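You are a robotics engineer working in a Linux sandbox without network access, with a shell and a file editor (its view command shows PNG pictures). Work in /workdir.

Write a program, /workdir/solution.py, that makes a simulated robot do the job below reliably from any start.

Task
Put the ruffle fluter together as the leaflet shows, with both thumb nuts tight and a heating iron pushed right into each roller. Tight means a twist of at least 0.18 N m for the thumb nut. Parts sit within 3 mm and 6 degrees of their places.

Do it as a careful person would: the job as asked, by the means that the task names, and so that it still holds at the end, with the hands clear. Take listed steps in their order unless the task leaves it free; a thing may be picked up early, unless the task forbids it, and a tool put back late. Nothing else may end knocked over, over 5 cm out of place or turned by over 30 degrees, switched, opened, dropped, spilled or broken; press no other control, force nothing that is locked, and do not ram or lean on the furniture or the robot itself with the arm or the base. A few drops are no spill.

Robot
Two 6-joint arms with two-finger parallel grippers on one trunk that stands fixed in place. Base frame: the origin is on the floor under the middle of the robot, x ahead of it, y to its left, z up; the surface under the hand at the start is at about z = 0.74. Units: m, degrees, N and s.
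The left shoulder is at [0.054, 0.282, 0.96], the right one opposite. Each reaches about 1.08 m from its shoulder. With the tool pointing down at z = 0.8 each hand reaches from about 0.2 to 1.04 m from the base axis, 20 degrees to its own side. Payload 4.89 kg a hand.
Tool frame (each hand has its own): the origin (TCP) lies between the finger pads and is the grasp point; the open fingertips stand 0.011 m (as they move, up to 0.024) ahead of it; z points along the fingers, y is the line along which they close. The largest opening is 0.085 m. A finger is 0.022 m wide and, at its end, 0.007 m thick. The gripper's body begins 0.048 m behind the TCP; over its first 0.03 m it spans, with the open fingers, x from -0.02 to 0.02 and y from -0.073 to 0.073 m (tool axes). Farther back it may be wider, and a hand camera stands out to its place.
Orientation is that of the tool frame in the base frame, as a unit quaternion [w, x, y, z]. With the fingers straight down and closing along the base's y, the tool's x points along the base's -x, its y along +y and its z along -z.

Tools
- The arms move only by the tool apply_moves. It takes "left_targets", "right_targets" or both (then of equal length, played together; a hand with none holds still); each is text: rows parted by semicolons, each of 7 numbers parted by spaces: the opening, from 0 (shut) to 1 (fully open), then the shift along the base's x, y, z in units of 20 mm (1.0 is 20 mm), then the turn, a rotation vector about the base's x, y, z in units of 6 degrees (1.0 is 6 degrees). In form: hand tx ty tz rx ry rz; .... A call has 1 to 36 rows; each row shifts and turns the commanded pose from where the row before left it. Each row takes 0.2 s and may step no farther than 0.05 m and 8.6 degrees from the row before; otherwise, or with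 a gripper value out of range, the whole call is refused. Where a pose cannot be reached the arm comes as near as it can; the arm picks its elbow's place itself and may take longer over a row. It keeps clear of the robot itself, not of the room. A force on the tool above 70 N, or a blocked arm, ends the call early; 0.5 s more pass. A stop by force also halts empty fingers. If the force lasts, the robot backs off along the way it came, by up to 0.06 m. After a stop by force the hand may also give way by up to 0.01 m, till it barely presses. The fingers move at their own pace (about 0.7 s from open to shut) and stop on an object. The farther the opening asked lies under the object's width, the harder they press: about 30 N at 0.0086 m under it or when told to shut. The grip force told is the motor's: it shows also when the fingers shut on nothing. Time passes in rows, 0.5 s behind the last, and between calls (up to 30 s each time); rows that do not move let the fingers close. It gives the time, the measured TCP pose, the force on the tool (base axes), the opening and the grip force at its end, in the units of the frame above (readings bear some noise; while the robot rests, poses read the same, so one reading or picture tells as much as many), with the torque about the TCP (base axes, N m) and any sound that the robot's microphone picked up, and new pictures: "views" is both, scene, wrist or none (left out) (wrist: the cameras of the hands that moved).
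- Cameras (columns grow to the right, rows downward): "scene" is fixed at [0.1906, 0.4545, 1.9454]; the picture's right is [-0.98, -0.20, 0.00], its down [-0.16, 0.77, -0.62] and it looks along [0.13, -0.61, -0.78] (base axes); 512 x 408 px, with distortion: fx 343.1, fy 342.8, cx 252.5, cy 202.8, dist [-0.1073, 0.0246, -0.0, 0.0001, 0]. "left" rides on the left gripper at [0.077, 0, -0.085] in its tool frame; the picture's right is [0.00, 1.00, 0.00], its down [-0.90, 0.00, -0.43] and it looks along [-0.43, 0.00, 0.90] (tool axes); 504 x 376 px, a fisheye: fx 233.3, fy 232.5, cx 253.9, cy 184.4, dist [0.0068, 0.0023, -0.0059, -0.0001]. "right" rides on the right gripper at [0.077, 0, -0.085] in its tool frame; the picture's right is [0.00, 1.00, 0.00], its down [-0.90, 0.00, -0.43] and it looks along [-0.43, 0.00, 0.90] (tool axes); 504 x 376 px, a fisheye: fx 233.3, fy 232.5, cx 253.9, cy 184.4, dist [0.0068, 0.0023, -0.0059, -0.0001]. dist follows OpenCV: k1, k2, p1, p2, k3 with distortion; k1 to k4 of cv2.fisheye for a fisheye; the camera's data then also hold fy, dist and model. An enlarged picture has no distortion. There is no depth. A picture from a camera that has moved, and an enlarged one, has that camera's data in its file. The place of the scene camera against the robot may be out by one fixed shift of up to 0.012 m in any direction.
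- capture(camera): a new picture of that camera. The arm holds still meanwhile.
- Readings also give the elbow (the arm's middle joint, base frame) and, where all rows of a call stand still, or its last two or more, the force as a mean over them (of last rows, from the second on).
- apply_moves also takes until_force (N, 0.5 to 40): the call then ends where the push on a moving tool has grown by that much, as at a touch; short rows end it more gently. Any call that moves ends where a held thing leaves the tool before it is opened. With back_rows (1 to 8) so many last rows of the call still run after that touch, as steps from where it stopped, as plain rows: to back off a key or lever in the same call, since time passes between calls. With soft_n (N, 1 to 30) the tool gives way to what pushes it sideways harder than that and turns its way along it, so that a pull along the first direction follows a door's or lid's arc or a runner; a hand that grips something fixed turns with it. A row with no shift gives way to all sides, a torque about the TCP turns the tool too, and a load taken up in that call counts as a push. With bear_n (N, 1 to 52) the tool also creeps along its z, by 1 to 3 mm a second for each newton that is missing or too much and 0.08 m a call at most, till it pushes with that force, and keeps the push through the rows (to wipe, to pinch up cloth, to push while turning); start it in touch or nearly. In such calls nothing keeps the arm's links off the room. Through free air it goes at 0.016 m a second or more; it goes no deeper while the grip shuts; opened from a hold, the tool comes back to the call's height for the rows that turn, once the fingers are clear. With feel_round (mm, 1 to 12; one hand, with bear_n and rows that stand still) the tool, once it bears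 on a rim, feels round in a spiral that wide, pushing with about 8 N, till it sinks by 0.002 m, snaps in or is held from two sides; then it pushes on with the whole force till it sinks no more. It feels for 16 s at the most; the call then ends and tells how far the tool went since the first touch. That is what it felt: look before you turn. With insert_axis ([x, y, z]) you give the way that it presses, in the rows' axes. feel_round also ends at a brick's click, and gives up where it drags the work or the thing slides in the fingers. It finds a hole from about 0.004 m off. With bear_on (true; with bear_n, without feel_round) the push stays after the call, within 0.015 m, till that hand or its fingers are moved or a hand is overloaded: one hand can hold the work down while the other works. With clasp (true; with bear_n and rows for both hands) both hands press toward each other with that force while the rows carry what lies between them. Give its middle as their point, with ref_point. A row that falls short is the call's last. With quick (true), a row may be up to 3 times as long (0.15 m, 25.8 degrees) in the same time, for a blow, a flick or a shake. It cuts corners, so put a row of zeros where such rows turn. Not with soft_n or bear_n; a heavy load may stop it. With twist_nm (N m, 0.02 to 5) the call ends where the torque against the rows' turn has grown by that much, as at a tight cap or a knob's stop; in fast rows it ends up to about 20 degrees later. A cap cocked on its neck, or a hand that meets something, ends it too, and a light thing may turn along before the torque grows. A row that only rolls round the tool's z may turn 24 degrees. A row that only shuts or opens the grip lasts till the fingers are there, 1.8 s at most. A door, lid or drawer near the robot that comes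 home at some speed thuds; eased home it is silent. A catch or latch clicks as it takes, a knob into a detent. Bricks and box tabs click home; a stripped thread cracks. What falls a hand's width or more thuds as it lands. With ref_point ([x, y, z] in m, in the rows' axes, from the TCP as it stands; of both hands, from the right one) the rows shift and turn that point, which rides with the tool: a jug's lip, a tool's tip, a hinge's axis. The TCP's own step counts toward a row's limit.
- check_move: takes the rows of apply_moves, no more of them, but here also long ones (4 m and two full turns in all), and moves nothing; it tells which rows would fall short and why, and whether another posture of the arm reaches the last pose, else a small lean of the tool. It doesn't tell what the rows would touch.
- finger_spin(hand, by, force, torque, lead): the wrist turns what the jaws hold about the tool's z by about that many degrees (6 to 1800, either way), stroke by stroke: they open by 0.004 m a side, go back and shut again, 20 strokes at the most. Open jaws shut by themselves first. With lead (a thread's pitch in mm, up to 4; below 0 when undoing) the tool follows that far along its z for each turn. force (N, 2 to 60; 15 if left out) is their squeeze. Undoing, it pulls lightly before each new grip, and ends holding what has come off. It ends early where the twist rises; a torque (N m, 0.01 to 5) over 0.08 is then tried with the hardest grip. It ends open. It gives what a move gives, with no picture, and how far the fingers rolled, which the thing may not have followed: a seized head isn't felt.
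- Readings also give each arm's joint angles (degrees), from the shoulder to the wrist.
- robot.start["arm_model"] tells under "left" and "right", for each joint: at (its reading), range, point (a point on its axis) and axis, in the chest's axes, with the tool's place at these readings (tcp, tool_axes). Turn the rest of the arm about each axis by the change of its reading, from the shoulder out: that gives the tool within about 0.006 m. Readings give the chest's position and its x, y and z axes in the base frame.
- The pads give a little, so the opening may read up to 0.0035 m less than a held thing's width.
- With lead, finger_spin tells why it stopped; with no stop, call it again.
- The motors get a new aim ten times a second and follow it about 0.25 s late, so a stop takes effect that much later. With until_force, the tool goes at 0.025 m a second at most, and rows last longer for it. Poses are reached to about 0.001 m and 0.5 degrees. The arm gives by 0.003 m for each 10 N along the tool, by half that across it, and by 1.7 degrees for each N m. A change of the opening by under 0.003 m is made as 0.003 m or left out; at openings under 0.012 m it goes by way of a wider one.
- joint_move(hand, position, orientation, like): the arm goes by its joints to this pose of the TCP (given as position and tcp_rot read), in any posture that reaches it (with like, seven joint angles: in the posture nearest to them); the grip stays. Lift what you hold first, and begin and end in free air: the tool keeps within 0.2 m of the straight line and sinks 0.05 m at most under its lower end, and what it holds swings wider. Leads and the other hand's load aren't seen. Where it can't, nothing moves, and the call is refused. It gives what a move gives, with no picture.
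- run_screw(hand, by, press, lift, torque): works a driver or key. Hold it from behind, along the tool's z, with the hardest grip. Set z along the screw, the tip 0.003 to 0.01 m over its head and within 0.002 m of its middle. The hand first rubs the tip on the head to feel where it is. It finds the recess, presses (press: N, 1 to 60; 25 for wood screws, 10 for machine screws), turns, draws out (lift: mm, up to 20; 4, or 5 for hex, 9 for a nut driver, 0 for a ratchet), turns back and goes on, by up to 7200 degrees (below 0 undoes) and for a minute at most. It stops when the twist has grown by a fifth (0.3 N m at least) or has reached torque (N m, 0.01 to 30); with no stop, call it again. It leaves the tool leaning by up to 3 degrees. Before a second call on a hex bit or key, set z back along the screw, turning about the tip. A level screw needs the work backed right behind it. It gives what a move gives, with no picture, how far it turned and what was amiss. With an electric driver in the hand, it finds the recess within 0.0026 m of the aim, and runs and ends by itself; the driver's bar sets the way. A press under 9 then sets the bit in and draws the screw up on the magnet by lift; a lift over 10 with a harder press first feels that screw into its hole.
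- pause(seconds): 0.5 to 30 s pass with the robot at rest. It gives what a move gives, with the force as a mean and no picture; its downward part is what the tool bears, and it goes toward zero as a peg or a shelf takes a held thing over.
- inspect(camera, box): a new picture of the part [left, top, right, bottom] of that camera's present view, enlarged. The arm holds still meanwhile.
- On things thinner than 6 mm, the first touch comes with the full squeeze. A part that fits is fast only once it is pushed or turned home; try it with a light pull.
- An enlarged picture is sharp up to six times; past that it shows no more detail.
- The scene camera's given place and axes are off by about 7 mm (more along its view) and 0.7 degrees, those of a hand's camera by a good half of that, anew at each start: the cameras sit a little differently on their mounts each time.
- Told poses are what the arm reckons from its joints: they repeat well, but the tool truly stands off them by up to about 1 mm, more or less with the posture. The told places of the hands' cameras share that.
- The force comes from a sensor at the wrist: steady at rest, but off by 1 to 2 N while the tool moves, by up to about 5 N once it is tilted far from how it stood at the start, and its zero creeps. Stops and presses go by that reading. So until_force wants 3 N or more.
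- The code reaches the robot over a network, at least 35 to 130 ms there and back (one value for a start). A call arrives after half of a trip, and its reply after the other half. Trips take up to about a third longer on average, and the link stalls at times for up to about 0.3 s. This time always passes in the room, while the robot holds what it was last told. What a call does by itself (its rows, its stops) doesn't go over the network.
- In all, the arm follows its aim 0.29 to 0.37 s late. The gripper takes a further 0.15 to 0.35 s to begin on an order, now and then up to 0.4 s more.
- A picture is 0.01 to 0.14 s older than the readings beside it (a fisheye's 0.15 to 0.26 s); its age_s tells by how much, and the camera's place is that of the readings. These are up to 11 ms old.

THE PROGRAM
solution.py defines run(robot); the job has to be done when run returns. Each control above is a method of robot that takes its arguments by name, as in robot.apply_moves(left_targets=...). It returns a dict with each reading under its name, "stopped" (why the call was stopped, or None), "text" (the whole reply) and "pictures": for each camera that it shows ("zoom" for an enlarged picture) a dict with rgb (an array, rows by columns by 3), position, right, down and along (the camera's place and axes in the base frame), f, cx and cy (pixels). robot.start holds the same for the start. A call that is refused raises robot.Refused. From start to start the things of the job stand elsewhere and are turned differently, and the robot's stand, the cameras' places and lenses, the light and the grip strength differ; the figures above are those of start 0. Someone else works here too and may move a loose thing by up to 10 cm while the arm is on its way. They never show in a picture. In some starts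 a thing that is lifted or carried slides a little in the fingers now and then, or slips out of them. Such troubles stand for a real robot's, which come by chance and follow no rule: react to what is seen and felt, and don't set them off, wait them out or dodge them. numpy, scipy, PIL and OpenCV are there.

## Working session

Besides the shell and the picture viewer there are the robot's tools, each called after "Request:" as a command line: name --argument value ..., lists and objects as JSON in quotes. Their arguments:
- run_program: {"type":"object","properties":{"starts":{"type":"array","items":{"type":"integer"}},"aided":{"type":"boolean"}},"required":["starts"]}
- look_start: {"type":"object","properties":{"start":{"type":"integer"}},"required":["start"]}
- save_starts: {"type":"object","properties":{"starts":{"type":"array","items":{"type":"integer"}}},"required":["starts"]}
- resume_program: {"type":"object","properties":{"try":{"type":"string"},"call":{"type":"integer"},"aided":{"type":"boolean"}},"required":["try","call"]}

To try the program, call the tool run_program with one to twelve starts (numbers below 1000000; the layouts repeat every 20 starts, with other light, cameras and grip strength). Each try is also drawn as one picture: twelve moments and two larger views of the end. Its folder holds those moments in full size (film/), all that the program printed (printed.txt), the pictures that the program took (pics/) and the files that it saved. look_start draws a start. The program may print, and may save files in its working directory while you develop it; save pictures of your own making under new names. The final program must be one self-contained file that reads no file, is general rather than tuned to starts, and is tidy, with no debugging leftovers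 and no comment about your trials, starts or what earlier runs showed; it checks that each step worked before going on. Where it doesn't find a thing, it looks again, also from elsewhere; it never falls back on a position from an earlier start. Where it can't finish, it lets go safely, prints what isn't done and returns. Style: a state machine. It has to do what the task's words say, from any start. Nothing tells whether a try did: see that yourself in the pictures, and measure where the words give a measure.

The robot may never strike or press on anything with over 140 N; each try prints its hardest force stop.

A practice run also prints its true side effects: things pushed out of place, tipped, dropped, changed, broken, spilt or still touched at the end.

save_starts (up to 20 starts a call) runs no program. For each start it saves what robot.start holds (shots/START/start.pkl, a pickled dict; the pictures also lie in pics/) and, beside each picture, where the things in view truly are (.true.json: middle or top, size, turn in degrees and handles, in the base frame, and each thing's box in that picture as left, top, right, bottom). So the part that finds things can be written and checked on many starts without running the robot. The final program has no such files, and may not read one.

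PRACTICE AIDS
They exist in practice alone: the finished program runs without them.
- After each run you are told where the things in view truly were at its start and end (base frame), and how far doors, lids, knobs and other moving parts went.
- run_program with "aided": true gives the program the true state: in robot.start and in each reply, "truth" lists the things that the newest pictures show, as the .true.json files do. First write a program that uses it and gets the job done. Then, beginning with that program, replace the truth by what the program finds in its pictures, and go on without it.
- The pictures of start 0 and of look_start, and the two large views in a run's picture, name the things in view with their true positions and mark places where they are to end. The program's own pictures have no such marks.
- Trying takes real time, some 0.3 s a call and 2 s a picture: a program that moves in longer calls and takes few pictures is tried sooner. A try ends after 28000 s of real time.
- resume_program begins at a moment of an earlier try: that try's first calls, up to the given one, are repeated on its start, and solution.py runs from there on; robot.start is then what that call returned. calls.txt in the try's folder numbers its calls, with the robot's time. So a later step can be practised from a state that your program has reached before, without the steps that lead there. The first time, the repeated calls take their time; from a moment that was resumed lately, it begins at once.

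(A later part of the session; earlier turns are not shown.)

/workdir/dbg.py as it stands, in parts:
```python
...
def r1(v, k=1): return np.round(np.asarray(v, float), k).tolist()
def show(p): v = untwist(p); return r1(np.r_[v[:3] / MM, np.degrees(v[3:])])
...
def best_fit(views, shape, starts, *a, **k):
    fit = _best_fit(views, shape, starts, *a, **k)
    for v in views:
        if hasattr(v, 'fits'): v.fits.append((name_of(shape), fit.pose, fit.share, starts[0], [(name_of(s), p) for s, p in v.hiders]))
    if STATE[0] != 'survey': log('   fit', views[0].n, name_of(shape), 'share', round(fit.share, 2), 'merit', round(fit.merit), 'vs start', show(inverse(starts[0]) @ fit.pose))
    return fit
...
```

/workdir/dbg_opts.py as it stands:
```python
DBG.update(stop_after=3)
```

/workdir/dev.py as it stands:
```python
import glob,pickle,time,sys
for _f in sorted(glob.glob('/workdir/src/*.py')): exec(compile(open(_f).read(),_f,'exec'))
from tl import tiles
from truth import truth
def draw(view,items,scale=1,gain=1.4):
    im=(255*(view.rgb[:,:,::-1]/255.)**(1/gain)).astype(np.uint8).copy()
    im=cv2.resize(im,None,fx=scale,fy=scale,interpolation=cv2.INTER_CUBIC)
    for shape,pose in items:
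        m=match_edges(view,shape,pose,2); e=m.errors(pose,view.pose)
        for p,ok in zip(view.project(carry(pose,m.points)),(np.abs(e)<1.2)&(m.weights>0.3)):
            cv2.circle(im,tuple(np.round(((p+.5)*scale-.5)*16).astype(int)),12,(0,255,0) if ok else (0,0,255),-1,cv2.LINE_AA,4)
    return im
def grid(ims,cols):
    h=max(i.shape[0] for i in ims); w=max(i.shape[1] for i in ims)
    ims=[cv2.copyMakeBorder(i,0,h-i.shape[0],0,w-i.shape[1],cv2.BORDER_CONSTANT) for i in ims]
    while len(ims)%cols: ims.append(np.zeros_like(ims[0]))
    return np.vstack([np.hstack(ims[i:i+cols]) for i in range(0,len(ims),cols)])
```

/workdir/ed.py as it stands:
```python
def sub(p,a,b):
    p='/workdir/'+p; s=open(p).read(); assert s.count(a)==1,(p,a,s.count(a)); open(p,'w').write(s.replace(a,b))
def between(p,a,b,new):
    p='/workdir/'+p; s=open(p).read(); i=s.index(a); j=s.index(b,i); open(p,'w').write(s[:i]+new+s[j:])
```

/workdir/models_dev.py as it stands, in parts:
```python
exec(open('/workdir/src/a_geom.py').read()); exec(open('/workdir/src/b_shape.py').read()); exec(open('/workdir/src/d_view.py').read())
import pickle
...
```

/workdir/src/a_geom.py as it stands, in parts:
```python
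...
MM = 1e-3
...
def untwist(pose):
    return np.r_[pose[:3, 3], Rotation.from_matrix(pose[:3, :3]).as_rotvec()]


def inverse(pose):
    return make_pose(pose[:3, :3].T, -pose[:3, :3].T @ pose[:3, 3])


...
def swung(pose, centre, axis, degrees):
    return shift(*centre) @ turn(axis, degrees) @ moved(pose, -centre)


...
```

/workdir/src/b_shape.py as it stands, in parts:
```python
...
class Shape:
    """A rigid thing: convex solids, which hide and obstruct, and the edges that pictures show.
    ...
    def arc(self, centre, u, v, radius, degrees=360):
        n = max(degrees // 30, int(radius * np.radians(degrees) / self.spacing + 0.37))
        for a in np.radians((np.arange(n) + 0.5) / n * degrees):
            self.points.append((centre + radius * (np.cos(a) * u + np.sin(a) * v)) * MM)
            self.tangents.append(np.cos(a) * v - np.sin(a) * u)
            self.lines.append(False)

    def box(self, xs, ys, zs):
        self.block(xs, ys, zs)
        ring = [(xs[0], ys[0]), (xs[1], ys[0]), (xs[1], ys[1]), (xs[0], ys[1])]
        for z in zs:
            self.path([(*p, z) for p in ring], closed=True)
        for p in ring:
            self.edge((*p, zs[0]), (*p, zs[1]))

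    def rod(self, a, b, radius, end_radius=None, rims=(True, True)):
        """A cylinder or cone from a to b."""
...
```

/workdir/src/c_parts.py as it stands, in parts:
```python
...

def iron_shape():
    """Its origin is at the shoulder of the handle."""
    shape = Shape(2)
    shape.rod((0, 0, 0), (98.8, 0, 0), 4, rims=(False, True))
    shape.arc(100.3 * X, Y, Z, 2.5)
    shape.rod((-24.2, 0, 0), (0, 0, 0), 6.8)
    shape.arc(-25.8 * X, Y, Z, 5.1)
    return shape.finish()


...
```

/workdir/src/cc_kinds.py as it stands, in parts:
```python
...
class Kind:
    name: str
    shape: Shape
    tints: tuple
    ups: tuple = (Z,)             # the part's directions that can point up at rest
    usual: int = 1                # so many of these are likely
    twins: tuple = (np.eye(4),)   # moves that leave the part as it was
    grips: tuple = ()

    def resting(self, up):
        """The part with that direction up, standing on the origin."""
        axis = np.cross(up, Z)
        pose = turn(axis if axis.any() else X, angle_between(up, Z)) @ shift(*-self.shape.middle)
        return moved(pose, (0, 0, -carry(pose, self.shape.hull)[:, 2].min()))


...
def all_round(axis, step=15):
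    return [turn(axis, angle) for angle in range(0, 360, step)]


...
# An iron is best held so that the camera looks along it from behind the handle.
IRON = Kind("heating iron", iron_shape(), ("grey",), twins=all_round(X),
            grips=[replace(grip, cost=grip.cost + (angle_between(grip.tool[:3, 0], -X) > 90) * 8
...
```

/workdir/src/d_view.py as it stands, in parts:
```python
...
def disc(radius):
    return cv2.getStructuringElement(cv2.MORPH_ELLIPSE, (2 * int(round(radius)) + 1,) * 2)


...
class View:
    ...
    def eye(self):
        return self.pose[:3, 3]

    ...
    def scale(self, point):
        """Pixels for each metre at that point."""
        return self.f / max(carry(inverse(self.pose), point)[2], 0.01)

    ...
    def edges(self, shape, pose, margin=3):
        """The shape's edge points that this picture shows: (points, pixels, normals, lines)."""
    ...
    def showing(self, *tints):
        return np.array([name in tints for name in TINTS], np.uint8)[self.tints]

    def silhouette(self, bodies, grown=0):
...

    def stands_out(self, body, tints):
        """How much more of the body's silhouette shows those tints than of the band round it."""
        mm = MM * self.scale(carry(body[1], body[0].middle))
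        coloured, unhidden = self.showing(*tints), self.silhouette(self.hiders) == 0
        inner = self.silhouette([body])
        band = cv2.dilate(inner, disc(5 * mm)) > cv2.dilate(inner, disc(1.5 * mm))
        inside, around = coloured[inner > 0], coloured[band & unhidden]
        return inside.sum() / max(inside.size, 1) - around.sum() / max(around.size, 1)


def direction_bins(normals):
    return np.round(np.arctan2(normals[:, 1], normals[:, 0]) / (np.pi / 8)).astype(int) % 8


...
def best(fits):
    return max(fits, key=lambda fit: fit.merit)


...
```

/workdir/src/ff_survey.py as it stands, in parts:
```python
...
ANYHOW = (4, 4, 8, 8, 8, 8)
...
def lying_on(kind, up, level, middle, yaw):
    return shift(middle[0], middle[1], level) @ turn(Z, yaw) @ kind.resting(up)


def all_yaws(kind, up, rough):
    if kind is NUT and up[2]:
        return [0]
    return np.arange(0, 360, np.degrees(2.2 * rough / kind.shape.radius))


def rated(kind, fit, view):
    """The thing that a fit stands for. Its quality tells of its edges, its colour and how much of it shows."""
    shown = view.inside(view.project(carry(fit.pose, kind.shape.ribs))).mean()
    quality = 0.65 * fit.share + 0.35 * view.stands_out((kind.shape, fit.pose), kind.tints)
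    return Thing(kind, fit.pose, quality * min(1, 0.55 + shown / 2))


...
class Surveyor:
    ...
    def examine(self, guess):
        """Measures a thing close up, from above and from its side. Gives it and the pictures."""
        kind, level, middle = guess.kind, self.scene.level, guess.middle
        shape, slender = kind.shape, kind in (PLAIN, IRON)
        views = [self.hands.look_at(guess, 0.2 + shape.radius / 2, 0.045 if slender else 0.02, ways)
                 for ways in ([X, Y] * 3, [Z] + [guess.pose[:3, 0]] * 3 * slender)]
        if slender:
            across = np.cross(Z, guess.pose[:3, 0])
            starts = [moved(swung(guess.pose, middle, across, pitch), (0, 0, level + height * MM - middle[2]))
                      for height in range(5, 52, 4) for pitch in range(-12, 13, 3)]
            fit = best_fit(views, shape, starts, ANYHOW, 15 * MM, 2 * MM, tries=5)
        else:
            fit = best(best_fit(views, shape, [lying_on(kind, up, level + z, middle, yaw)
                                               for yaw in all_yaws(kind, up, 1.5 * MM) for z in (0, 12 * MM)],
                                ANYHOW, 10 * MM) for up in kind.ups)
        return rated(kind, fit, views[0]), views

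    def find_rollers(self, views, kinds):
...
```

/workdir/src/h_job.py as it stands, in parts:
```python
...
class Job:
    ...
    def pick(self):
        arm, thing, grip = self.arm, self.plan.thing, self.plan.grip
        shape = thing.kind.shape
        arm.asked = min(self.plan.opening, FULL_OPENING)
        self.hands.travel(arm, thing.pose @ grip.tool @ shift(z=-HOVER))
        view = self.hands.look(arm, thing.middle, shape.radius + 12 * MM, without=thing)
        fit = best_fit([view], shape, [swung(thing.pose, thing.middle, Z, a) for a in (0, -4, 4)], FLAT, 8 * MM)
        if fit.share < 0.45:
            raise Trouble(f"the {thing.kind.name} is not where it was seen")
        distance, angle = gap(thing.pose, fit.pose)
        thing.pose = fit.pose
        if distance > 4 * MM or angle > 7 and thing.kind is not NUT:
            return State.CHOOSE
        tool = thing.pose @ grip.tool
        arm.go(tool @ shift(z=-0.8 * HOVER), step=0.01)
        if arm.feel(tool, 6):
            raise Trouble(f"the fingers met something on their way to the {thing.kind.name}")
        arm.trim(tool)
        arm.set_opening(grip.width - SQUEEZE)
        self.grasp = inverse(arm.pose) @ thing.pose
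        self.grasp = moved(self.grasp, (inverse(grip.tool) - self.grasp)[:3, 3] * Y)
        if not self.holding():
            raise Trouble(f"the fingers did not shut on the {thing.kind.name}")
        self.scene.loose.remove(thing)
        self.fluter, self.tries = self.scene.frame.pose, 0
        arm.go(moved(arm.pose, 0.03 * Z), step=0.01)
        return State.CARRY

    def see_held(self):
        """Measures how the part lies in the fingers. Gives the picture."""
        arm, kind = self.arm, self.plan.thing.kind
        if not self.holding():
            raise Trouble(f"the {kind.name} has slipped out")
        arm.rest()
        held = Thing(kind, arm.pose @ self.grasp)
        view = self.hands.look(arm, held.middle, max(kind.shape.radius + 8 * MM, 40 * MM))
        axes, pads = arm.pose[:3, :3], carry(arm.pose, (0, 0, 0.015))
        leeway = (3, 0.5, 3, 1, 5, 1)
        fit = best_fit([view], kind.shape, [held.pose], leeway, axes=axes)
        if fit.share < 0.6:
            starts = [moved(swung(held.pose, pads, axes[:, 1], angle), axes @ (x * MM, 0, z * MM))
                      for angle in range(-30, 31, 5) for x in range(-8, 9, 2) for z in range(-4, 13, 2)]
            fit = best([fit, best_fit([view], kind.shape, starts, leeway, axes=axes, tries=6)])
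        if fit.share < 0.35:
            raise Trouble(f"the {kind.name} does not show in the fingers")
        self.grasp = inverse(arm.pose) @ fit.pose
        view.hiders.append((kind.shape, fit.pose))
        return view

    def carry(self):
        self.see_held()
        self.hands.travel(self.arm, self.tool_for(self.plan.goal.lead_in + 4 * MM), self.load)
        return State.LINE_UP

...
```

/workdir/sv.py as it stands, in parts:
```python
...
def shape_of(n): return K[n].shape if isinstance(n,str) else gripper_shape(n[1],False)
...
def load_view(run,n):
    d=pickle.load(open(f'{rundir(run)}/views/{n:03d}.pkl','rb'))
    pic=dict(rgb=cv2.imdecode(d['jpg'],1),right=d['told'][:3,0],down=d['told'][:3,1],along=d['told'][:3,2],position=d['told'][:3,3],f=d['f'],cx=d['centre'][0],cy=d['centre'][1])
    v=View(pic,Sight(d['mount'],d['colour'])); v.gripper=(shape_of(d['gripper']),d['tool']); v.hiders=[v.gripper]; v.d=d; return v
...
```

```bash
cd /workdir && cat runs/015_start0/log.txt
```

```text
SURVEY call 0 t 0 
   mount right [1.1, -1.1, -2.1, -0.3, 0.1, 0.2]
   mount left [-0.6, 2.9, -2.8, 0.0, -0.1, -0.1]
    frame [0.5881, -0.0687, 0.8046] yaw -89.8 up [0.0, 0.0, 1.0] q 1.0
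    rack [0.7012, -0.3175, 0.7603] yaw -94.9 up [0.0, 0.0, 1.0] q 1.0
    plain roller [0.6863, -0.3165, 0.7846] yaw 85.1 up [0.0, 0.05, 1.0] q 0.82
    crank roller [0.4632, -0.2658, 0.7551] yaw 154.1 up [0.16, 0.06, 0.99] q 0.81
    yoke [0.6694, 0.0871, 0.753] yaw 58.5 up [-0.0, 0.0, 1.0] q 0.91
    feed block [0.4689, 0.0036, 0.7666] yaw -85.4 up [0.0, 0.0, 1.0] q 0.79
    heating iron [0.7853, -0.3106, 0.7733] yaw -94.9 up [-0.01, -0.0, 1.0] q 0.74
    heating iron [0.8347, -0.2364, 0.7575] yaw 88.5 up [-0.03, -0.0, 1.0] q 0.61
    thumb nut [0.5908, -0.1749, 0.7475] yaw -0.0 up [0.0, 0.0, 1.0] q 0.88
    thumb nut [0.7313, -0.038, 0.7475] yaw 0.0 up [-0.0, -0.0, 1.0] q 0.84
    half bearing [0.4293, 0.1743, 0.7478] yaw 22.6 up [0.0, 0.0, 1.0] q 0.81
    half bearing [0.4908, 0.1241, 0.7478] yaw -81.6 up [0.0, -0.0, -1.0] q 0.81
    half bearing [0.7951, 0.0234, 0.7478] yaw 28.3 up [-0.0, 0.0, 1.0] q 0.81
    half bearing [0.412, 0.1097, 0.7478] yaw 120.9 up [-0.0, 0.0, -1.0] q 0.8
    double bearing [0.5792, 0.2008, 0.7549] yaw -127.4 up [0.0, -0.0, 1.0] q 0.86
    double bearing [0.6644, 0.2766, 0.7549] yaw 63.5 up [0.0, 0.0, 1.0] q 0.77
    rubber buffer [0.5702, 0.1053, 0.7468] yaw -80.9 up [0.0, -0.0, 1.0] q 0.9
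    rubber buffer [0.5174, -0.1619, 0.7468] yaw 45.5 up [-0.0, -0.0, 1.0] q 0.81
CHOOSE call 105 t 177.1 left lower half bearing
   plan right half bearing [0.795, 0.023, 0.748] -> left lower half bearing tilts 15 15 grip [0.0, 6.2, 31.2] [0.0, 0.97, -0.26] open 30.8 standoff 10.0 cost 7.4 goalcost 0.0 cpu 9.8
PICK call 105 t 177.1 
   fit 34 half bearing share 0.9 merit 136 vs start [1.1, 0.1, 0.0, -0.0, 0.0, 0.1]
   opening 18.8 grasp vs nominal (tool axes) [0.1, 0.0, -0.9] [0.0, -0.3, -0.2]
CARRY call 116 t 217.9 
   fit 35 half bearing share 0.94 merit 128 vs start [0.9, -1.8, -1.4, -0.6, 0.2, 0.2]
   opening 18.8 grasp vs nominal (tool axes) [-1.3, 1.0, 0.9] [0.2, -0.9, -0.4]
LINE_UP call 119 t 223.1 
   fit 36 half bearing share 0.9 merit 117 vs start [0.0, 0.1, 0.6, 0.6, -0.2, 0.1]
   fit 36 frame share 0.8 merit 73 vs start [0.3, -0.1, 0.0, 0.0, 0.0, 0.0]
   opening 18.8 grasp vs nominal (tool axes) [-1.4, 1.0, 0.4] [-0.1, -0.2, -0.5]
INSERT call 124 t 227.4 
   short 9.7 off [0.3, -0.3, 0.4] [0.3, 1.0, 9.7] force [4.4, 0.3, 1.1]
LET_GO call 125 t 231.9 
CHECK call 127 t 235.8 
   fit 37 half bearing share 0.9 merit 124 vs start [0.5, -0.4, -1.0, -0.1, -0.3, -0.3]
CHOOSE call 130 t 241.6 right lower half bearing
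   plan left half bearing [0.429, 0.174, 0.748] -> right lower half bearing tilts 15 15 grip [0.0, 6.2, 31.2] [0.0, -0.97, 0.26] open 30.8 standoff 10.0 cost 7.4 goalcost 0.0 cpu 5.9
PICK call 130 t 241.6 
   fit 38 half bearing share 1.0 merit 116 vs start [-0.3, 0.1, 0.0, 0.0, 0.0, 0.3]
   opening 18.8 grasp vs nominal (tool axes) [-0.1, 0.0, -0.9] [0.1, -0.2, 0.2]
CARRY call 142 t 268.8 
   fit 39 half bearing share 0.92 merit 88 vs start [0.8, -0.3, 0.8, 0.2, -0.3, 0.2]
   opening 18.8 grasp vs nominal (tool axes) [0.4, -0.7, -1.6] [0.5, -0.4, 0.0]
LINE_UP call 146 t 280.8 
   fit 40 half bearing share 0.93 merit 91 vs start [0.1, -0.7, -0.4, -1.8, 0.1, -0.1]
   fit 40 frame share 0.72 merit 75 vs start [-0.5, -0.3, 0.0, 0.0, 0.0, 0.0]
   opening 18.8 grasp vs nominal (tool axes) [0.7, -0.9, -1.1] [0.4, 1.3, 0.1]
INSERT call 149 t 283.3 
   short 8.7 off [0.0, 0.3, -0.2] [0.2, 0.2, 8.7] force [-1.0, -0.3, -0.5]
LET_GO call 150 t 287.9 
CHECK call 152 t 291.7 
   fit 41 half bearing share 0.85 merit 112 vs start [-0.0, -0.0, 0.4, 0.1, 0.6, -0.1]
CHOOSE call 155 t 297.5 crank roller
   plan right thumb nut [0.591, -0.175, 0.747] -> free spot tilts 0 0 grip [0.0, 0.0, 28.7] [0.0, 1.0, -0.0] open 37.4 standoff 0.0 cost 0.1 goalcost 0.0 cpu 0.3
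PICK call 155 t 297.5 
   fit 42 thumb nut share 0.86 merit 56 vs start [1.0, -0.4, 0.0, 0.0, 0.0, 0.5]
   opening 25.6 grasp vs nominal (tool axes) [0.1, 0.0, 0.5] [0.2, 0.1, -0.3]
CARRY call 167 t 318.9 
   fit 43 thumb nut share 0.82 merit 46 vs start [0.6, -1.3, -1.1, -0.3, 0.3, -0.0]
   opening 25.6 grasp vs nominal (tool axes) [-1.1, 0.7, 1.6] [0.5, -0.2, -0.3]
LINE_UP call 170 t 325.1 
   fit 44 thumb nut share 0.88 merit 73 vs start [0.2, -1.9, -1.2, -0.9, 0.0, -0.0]
   fit 44 frame share 0.0 merit 0 vs start [0.0, 0.0, 0.0, 0.0, 0.0, 0.0]
   opening 25.6 grasp vs nominal (tool axes) [-2.9, 0.9, 2.8] [0.6, -1.1, -0.3]
INSERT call 176 t 330.2 
   short -2.4 off [0.1, -0.0, 0.2] [0.2, 0.5, -2.4] force [-0.1, 0.2, 0.0]
LET_GO call 177 t 332.3 
CHECK call 179 t 335.4 
   fit 45 thumb nut share 0.8 merit 70 vs start [-0.4, 0.5, -0.5, 1.7, -0.2, -0.0]
CHOOSE call 182 t 338.9 crank roller
   plan right crank roller [0.463, -0.266, 0.755] -> crank roller tilts 10 0 grip [0.0, 0.0, 14.5] [1.0, -0.0, -0.0] open 41.0 standoff 0.0 cost 0.2 goalcost 0.0 cpu 0.1
PICK call 182 t 338.9 
   fit 46 crank roller share 0.73 merit 97 vs start [-0.1, -0.6, 0.1, 0.0, 0.0, 0.2]
   opening 29.2 grasp vs nominal (tool axes) [-0.3, -0.1, -0.4] [0.4, -0.1, -0.1]
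CARRY call 193 t 354.4 
   fit 47 crank roller share 0.64 merit 58 vs start [-0.4, -0.4, -1.9, 0.7, 0.2, -0.0]
   opening 29.2 grasp vs nominal (tool axes) [-0.8, 0.2, 1.5] [1.0, -0.3, -0.1]
LINE_UP call 196 t 361.3 
   fit 48 crank roller share 0.67 merit 63 vs start [0.0, 0.8, 1.5, -0.8, 0.5, -0.1]
   fit 48 frame share 0.82 merit 306 vs start [0.4, 0.2, 0.0, 0.0, 0.0, 0.0]
   opening 29.2 grasp vs nominal (tool axes) [-0.9, -0.4, 0.2] [0.3, -0.8, 0.0]
INSERT call 200 t 364.7 
   short -0.3 off [0.0, 0.4, -0.0] [-0.9, 0.0, -0.3] force [-1.0, 0.0, 2.0]
LET_GO call 201 t 366.6 
CHECK call 203 t 370.7 
   fit 49 crank roller share 0.6 merit 45 vs start [-0.1, 0.0, 0.1, -0.9, -0.4, 0.5]
FINISH call 206 t 374.4 
```

```bash
cd /workdir && python3 sv.py 015_start0 34 35 36 43 44 48 -c 3 -g
```

```text
(no output)
```

View /workdir/v/a.png

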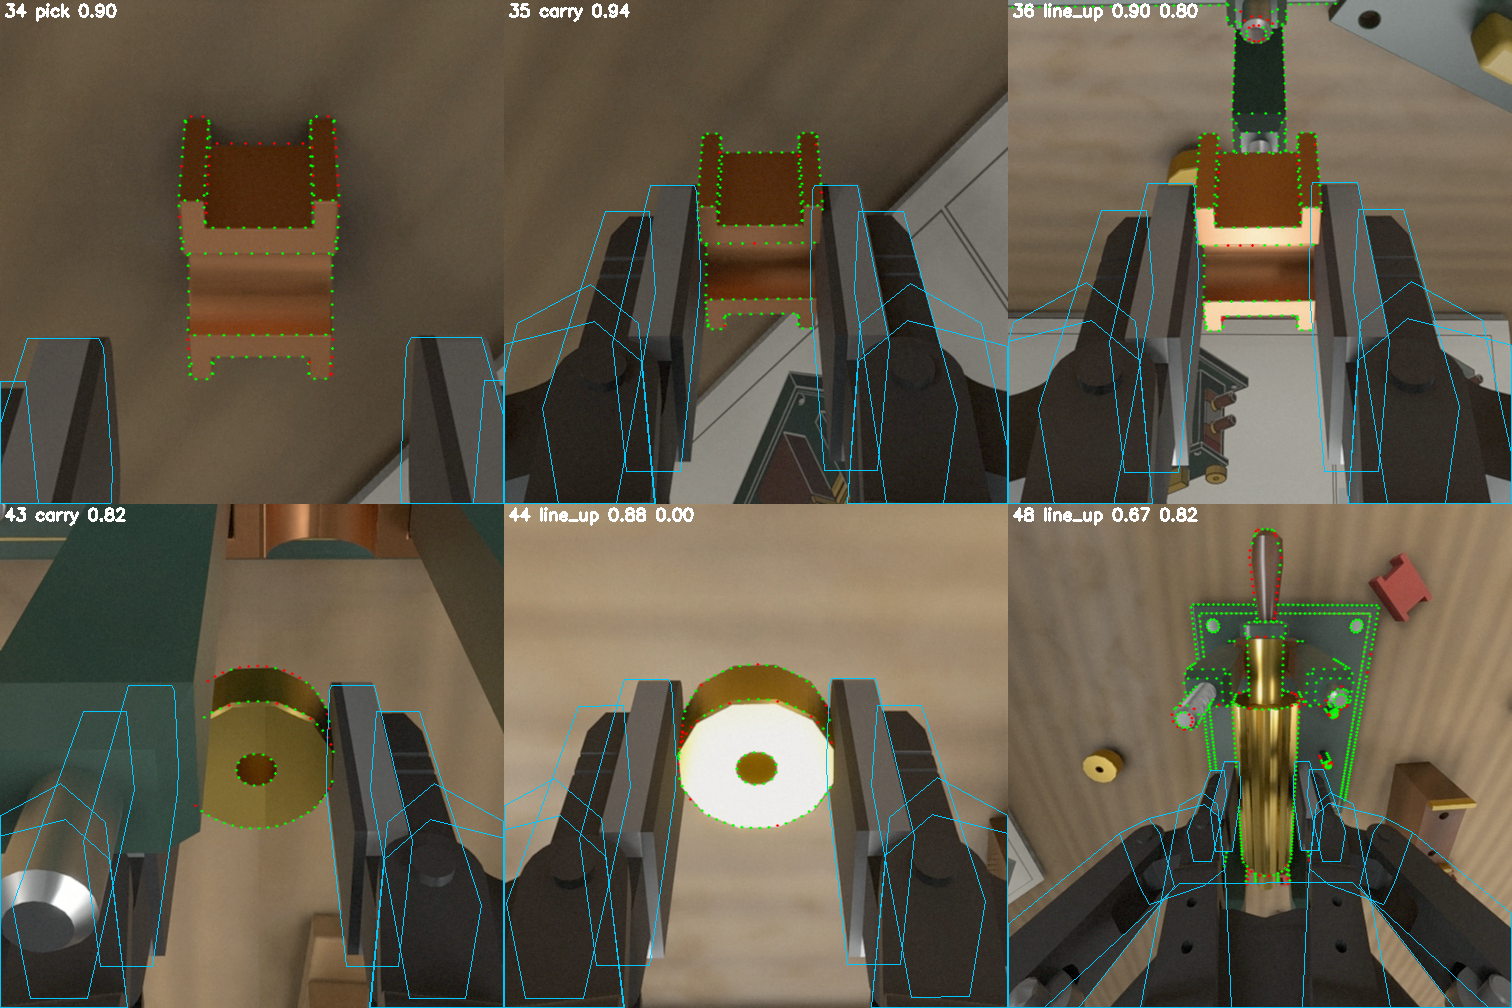

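```bash
cd /workdir && python3 sv.py 015_start0 26-33 37 41 45 49 -c 4 -s 0.75
```

```text
(no output)
```

View /workdir/v/a.png

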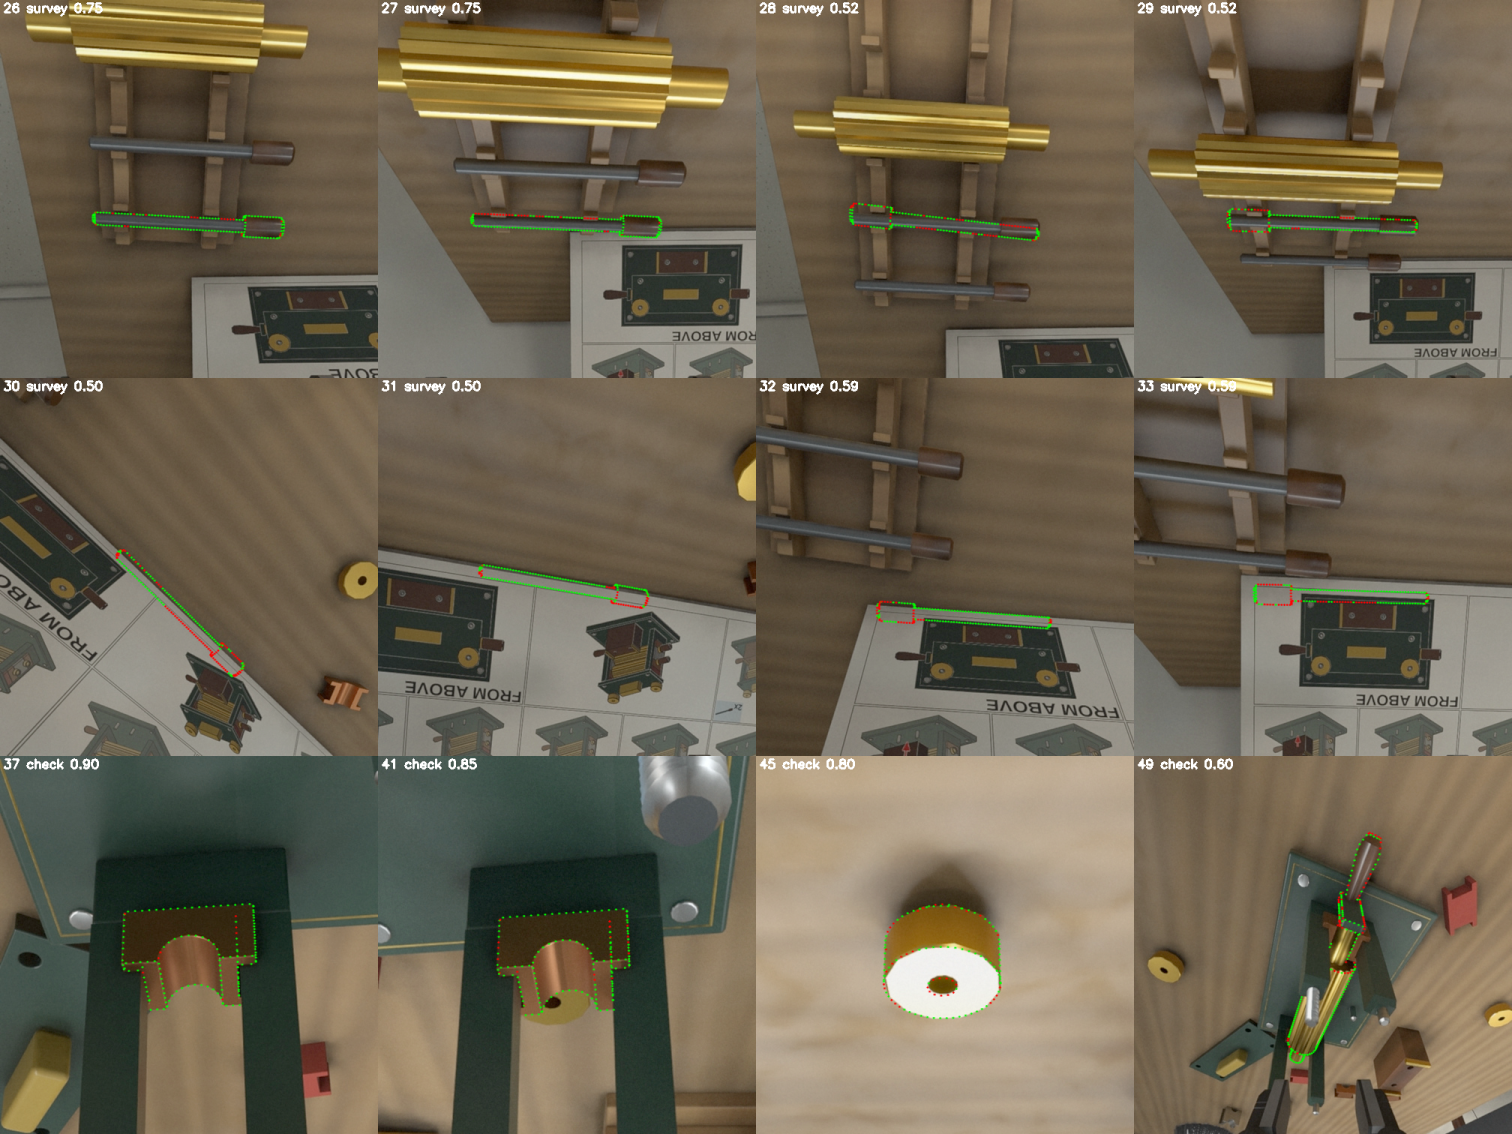

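```bash
cd /workdir && python3 - <<'E'
from ed import *
sub('src/c_parts.py','''def iron_shape():
    """Its origin is at the shoulder of the handle."""
    shape = Shape(2)
    shape.rod((0, 0, 0), (98.8, 0, 0), 4, rims=(False, True))
    shape.arc(100.3 * X, Y, Z, 2.5)
''','''def iron_shape(with_rod):
    """Its origin is at the shoulder of the handle."""
    shape = Shape(2)
    if with_rod:
        shape.rod((0, 0, 0), (98.8, 0, 0), 4, rims=(False, True))
        shape.arc(100.3 * X, Y, Z, 2.5)
''')
sub('src/cc_kinds.py','iron_shape(), ("grey",), twins=all_round(X),','iron_shape(True), ("grey",), twins=all_round(X), untinted=iron_shape(False),')
sub('src/cc_kinds.py','''    grips: tuple = ()
''','''    grips: tuple = ()
    untinted: Shape = None        # a piece of it that shows none of its tints
''')
between('src/d_view.py','    def stands_out(','def direction_bins','''    def stands_out(self, kind, pose):
        """How much more of a part's silhouette shows its tints than of the band round it."""
        def share(mask):
            return coloured[mask].sum() / max(mask.sum(), 1)

        mm = MM * self.scale(carry(pose, kind.shape.middle))
        coloured, unhidden = self.showing(*kind.tints), self.silhouette(self.hiders) == 0
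        inner = self.silhouette([(kind.shape, pose)])
        band = cv2.dilate(inner, disc(5 * mm)) > cv2.dilate(inner, disc(1.5 * mm))
        untinted = self.silhouette([(kind.untinted, pose)] if kind.untinted else [])
        return share(inner > untinted) - share(band & unhidden) - share(untinted > 0)


''')
sub('src/ff_survey.py','view.stands_out((kind.shape, fit.pose), kind.tints)','view.stands_out(kind, fit.pose)')
sub('src/ff_survey.py','''            fit = best_fit(views, shape, starts, ANYHOW, 15 * MM, 2 * MM, tries=5)
''','''            fits = [best_fit(views, shape, [swung(start, middle, Z, end) for start in starts], ANYHOW, 20 * MM, 2 * MM)
                    for end in (0, 180)]
''')
sub('src/ff_survey.py','''            fit = best(best_fit(views, shape, [lying_on(kind, up, level + z, middle, yaw)
                                               for yaw in all_yaws(kind, up, 1.5 * MM) for z in (0, 12 * MM)],
                                ANYHOW, 10 * MM) for up in kind.ups)
        return rated(kind, fit, views[0]), views
''','''            fits = [best_fit(views, shape, [lying_on(kind, up, level + z, middle, yaw)
                                            for yaw in all_yaws(kind, up, 1.5 * MM) for z in (0, 12 * MM)],
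                             ANYHOW, 10 * MM) for up in kind.ups]
        return rated(kind, best(fits), views[0]), views
''')
sub('src/h_job.py','''        leeway = (3, 0.5, 3, 1, 5, 1)
        fit = best_fit([view], kind.shape, [held.pose], leeway, axes=axes)
''','''        leeway = (0.03, 0.5, 3, 1, 5, 1)
        fit = best_fit([view], kind.shape, [held.pose], leeway, axes=axes)
        best_fit([view], kind.shape, [held.pose], (3, 0.5, 3, 1, 5, 1), axes=axes)
''')
sub('src/h_job.py','''[swung(thing.pose, thing.middle, Z, a) for a in (0, -4, 4)]''','''[thing.pose]''')
sub('dbg.py',"'vs start', show(inverse(starts[0]) @ fit.pose))","'vs start', r1(k.get('axes', np.eye(3)).T @ (carry(fit.pose, shape.middle) - carry(starts[0], shape.middle)) / MM), r1(k.get('axes', np.eye(3)).T @ np.degrees(untwist(fit.pose @ inverse(starts[0]))[3:])))")
E
echo "DBG.update(stop_after=11)" > dbg_opts.py; python3 build.py dbg.py
```

```text
(no output)
```

Request:
run_program --starts '[0]'

```text
start 0: the program ran to its end; ended at 384 s after 201 calls; force stops 0; side effects: none; picture: runs/016_start0/film.png
truly, at the start (base frame, m): half bearing middle [0.43, 0.173, 0.748], turned 23.0 degrees; half bearing middle [0.412, 0.109, 0.748], turned -59.0 degrees; double bearing middle [0.665, 0.275, 0.755], turned -117.0 degrees; rubber buffer middle [0.517, -0.163, 0.747], turned -135.0 degrees; half bearing middle [0.796, 0.023, 0.748], turned 28.0 degrees; half bearing middle [0.491, 0.123, 0.748], turned -82.0 degrees; double bearing middle [0.58, 0.199, 0.755], turned 52.0 degrees; rubber buffer middle [0.571, 0.104, 0.747], turned 99.0 degrees; crank roller middle [0.464, -0.265, 0.755], turned 154.0 degrees; plain roller middle [0.686, -0.317, 0.784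], turned -95.0 degrees; heating iron middle [0.74, -0.307, 0.774], turned -95.0 degrees; heating iron middle [0.785, -0.311, 0.774], turned -95.0 degrees; fluter yoke middle [0.67, 0.086, 0.753], turned -121.0 degrees; feed block middle [0.469, 0.003, 0.767], turned 94.0 degrees; thumb nut middle [0.732, -0.039, 0.748], turned -93.0 degrees; thumb nut middle [0.591, -0.176, 0.748], turned 46.0 degrees
truly, at the end (base frame, m): 
CARRY: the left hand was stopped: stopped in row 13 (left hand): the held thing left the tool; the commanded pose is now the measured one
Not done: left double bearing, right double bearing, plain roller, left upper half bearing, right upper half bearing, left rubber buffer, right rubber buffer, yoke, left thumb nut, right thumb nut, feed block, lower heating iron, upper heating iron
calls 201 views 48 clock 383.7 real 320
```

```bash
cd /workdir && grep -v "^PICK\|^CARRY\|^LINE_UP\|^INSERT\|^LET_GO\|^CHECK" runs/016_start0/log.txt | sed 's/vs start//; s/grasp vs nominal (tool axes)/G/' | grep -v " up \[" | tail -n +30
```

```text
CHOOSE call 138 t 274.0 crank roller
   plan right thumb nut [0.59, -0.175, 0.748] -> free spot tilts 0 0 grip [0.0, 0.0, 28.7] [0.0, 1.0, -0.0] open 37.4 standoff 0.0 cost 0.1 goalcost 0.0 cpu 0.3
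   fit 38 thumb nut share 0.79 merit 44  [1.5, -0.4, 0.0] [0.0, 0.0, 0.3]
   opening 25.6 G [0.1, -0.0, 0.1] [-0.1, -0.2, 0.0]
   fit 39 thumb nut share 0.73 merit 36  [-0.0, 0.4, 0.1] [0.1, 1.5, -0.0]
   fit 39 thumb nut share 0.83 merit 52  [-1.7, 0.3, 2.1] [0.2, -0.2, 0.0]
   opening 25.6 G [0.1, 0.4, 0.2] [0.1, 1.3, 0.0]
   fit 40 thumb nut share 0.67 merit 36  [-0.0, -0.0, -0.3] [0.2, 0.1, 0.0]
   fit 40 thumb nut share 0.83 merit 72  [-1.9, -0.1, 1.8] [-0.0, -1.9, 0.0]
   fit 40 frame share 0.0 merit 0  [0.0, 0.0, 0.0] [0.0, 0.0, 0.0]
   opening 25.6 G [0.1, 0.3, -0.1] [0.2, 1.4, 0.0]
   stop apply_moves stopped in row 7 (right hand): the force on the tool changed by as much as was asked; the commanded pose now lies on the row's line, as far along as the tool got 
   short 0.0 off [0.1, -0.3, 0.1] [-0.2, 0.1, 0.0] force [0.4, 0.5, 0.1]
   fit 41 thumb nut share 0.81 merit 72  [0.1, 0.6, -0.2] [-0.0, -0.6, -0.1]
CHOOSE call 160 t 310.2 crank roller
   plan right crank roller [0.464, -0.265, 0.755] -> crank roller tilts 9 0 grip [0.0, 0.0, 14.5] [1.0, -0.0, -0.0] open 41.0 standoff 0.0 cost 0.1 goalcost 0.0 cpu 0.1
   fit 42 crank roller share 0.77 merit 111  [-0.0, -0.2, 0.0] [-0.0, -0.0, 0.0]
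   opening 28.8 G [0.6, 0.1, 0.2] [0.1, -0.3, 0.2]
   fit 43 crank roller share 0.78 merit 111  [-0.0, 0.4, 1.4] [-0.6, 0.5, -0.2]
   fit 43 crank roller share 0.77 merit 108  [-0.1, 0.4, 1.3] [-0.6, 0.4, -0.2]
   opening 28.8 G [0.6, 0.4, 1.5] [-0.5, 0.2, 0.1]
   fit 44 crank roller share 0.78 merit 109  [-0.0, -0.5, -1.3] [-0.2, -0.6, -0.3]
   fit 44 crank roller share 0.76 merit 104  [-0.1, -0.5, -1.2] [-0.2, -0.6, -0.3]
   fit 44 frame share 0.8 merit 288  [0.2, -0.5, 0.0] [0.0, 0.0, 0.0]
   opening 28.8 G [0.6, -0.0, 0.3] [-0.7, -0.4, -0.2]
   short -0.4 off [-0.2, -0.2, -0.2] [-0.4, -0.5, -0.4] force [-0.5, -0.7, 2.0]
   fit 45 crank roller share 0.61 merit 52  [0.2, 0.4, 1.1] [-0.2, -0.6, 0.2]
CHOOSE call 186 t 347.2 left double bearing
   plan left double bearing [0.664, 0.277, 0.755] -> left double bearing tilts 0 0 grip [0.0, -0.0, 34.6] [0.0, -1.0, -0.0] open 30.8 standoff 8.0 cost 5.2 goalcost 0.0 cpu 7.6
   fit 46 double bearing share 0.89 merit 174  [-0.1, -0.7, 0.0] [0.0, -0.0, -0.0]
   opening 18.8 G [-0.2, -0.0, -0.2] [-0.0, 0.0, -0.1]
   fit 47 double bearing share 0.88 merit 167  [-0.0, 0.1, -1.0] [-0.3, -0.5, 0.2]
   fit 47 double bearing share 0.9 merit 175  [-0.4, 0.1, -0.4] [-0.3, -0.4, 0.2]
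   stop apply_moves stopped in row 13 (left hand): the held thing left the tool; the commanded pose is now the measured one 
   !!! Trouble the left hand was stopped: stopped in row 13 (left hand): the held thing left the tool; the commanded pose is now the measured one
   opening 9.2 G [-0.2, 0.1, -1.2] [-0.3, -0.5, 0.1]
RECOVER call 200 t 379.1 
FINISH call 200 t 379.1 
```

View /workdir/runs/016_start0/film.png

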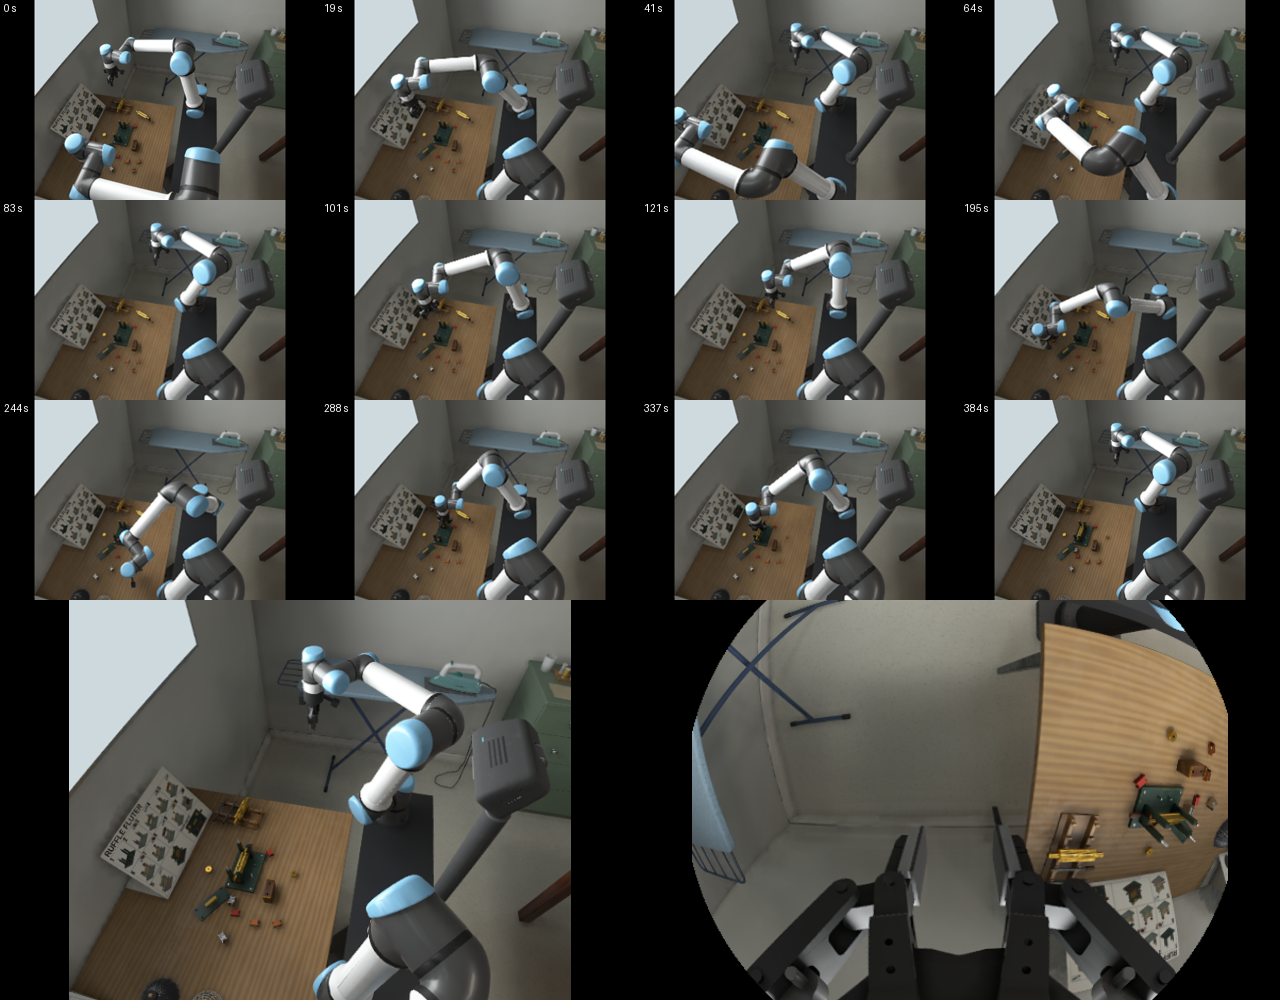

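```bash
cd /workdir && ls runs/016_start0/film runs/016_start0/snap; tail -12 runs/016_start0/calls.txt; head -24 runs/016_start0/log.txt | grep iron
```

```text
runs/016_start0/film:
00_0s.png
01_19s.png
02_41s.png
03_64s.png
04_83s.png
05_101s.png
06_121s.png
07_195s.png
08_244s.png
09_288s.png
10_337s.png
11_384s.png

runs/016_start0/snap:
119.pkl
138.pkl
160.pkl
186.pkl
93.pkl
190 365.3 s inspect
191 366.4 s apply_moves
192 368.4 s apply_moves
193 369.3 s apply_moves
194 370.2 s apply_moves
195 371.1 s apply_moves
196 372.9 s apply_moves
197 374.4 s apply_moves
198 375.5 s pause
199 375.6 s inspect
200 379.1 s apply_moves
201 383.7 s apply_moves
    heating iron [0.7854, -0.3108, 0.7729] yaw -94.8 up [-0.01, -0.0, 1.0] q 0.76
    heating iron [0.7413, -0.3069, 0.7727] yaw -94.0 up [-0.02, 0.0, 1.0] q 0.65
```

```bash
cd /workdir && python3 - <<'E'
from sv import *
ims=[]
for r,n,box in(('016_start0',38,(130,130,380,380)),('016_start0',40,(130,130,380,380)),('016_start0',41,(130,130,380,380)),('016_start0',25,(330,190,480,340)),('016_start0',24,(260,80,410,230)),('016_start0',42,(170,0,340,170))):
    v=load_view(r,n); s=500/(box[2]-box[0]); im=cv2.resize(draw(v,[])[box[1]:box[3],box[0]:box[2]],(500,500),interpolation=cv2.INTER_CUBIC)
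    f=[f for f in v.d['fits'] if f[0] in('thumb nut','crank roller')][0]
    for p in v.edges(shape_of(f[0]),f[1])[1]: cv2.circle(im,tuple(np.round(((p+.5-box[:2])*s-.5)*16).astype(int)),16,(0,255,0),-1,cv2.LINE_AA,4)
    ims.append(im)
cv2.imwrite('v/a.png',grid(ims,3))
E
```

```text
(no output)
```

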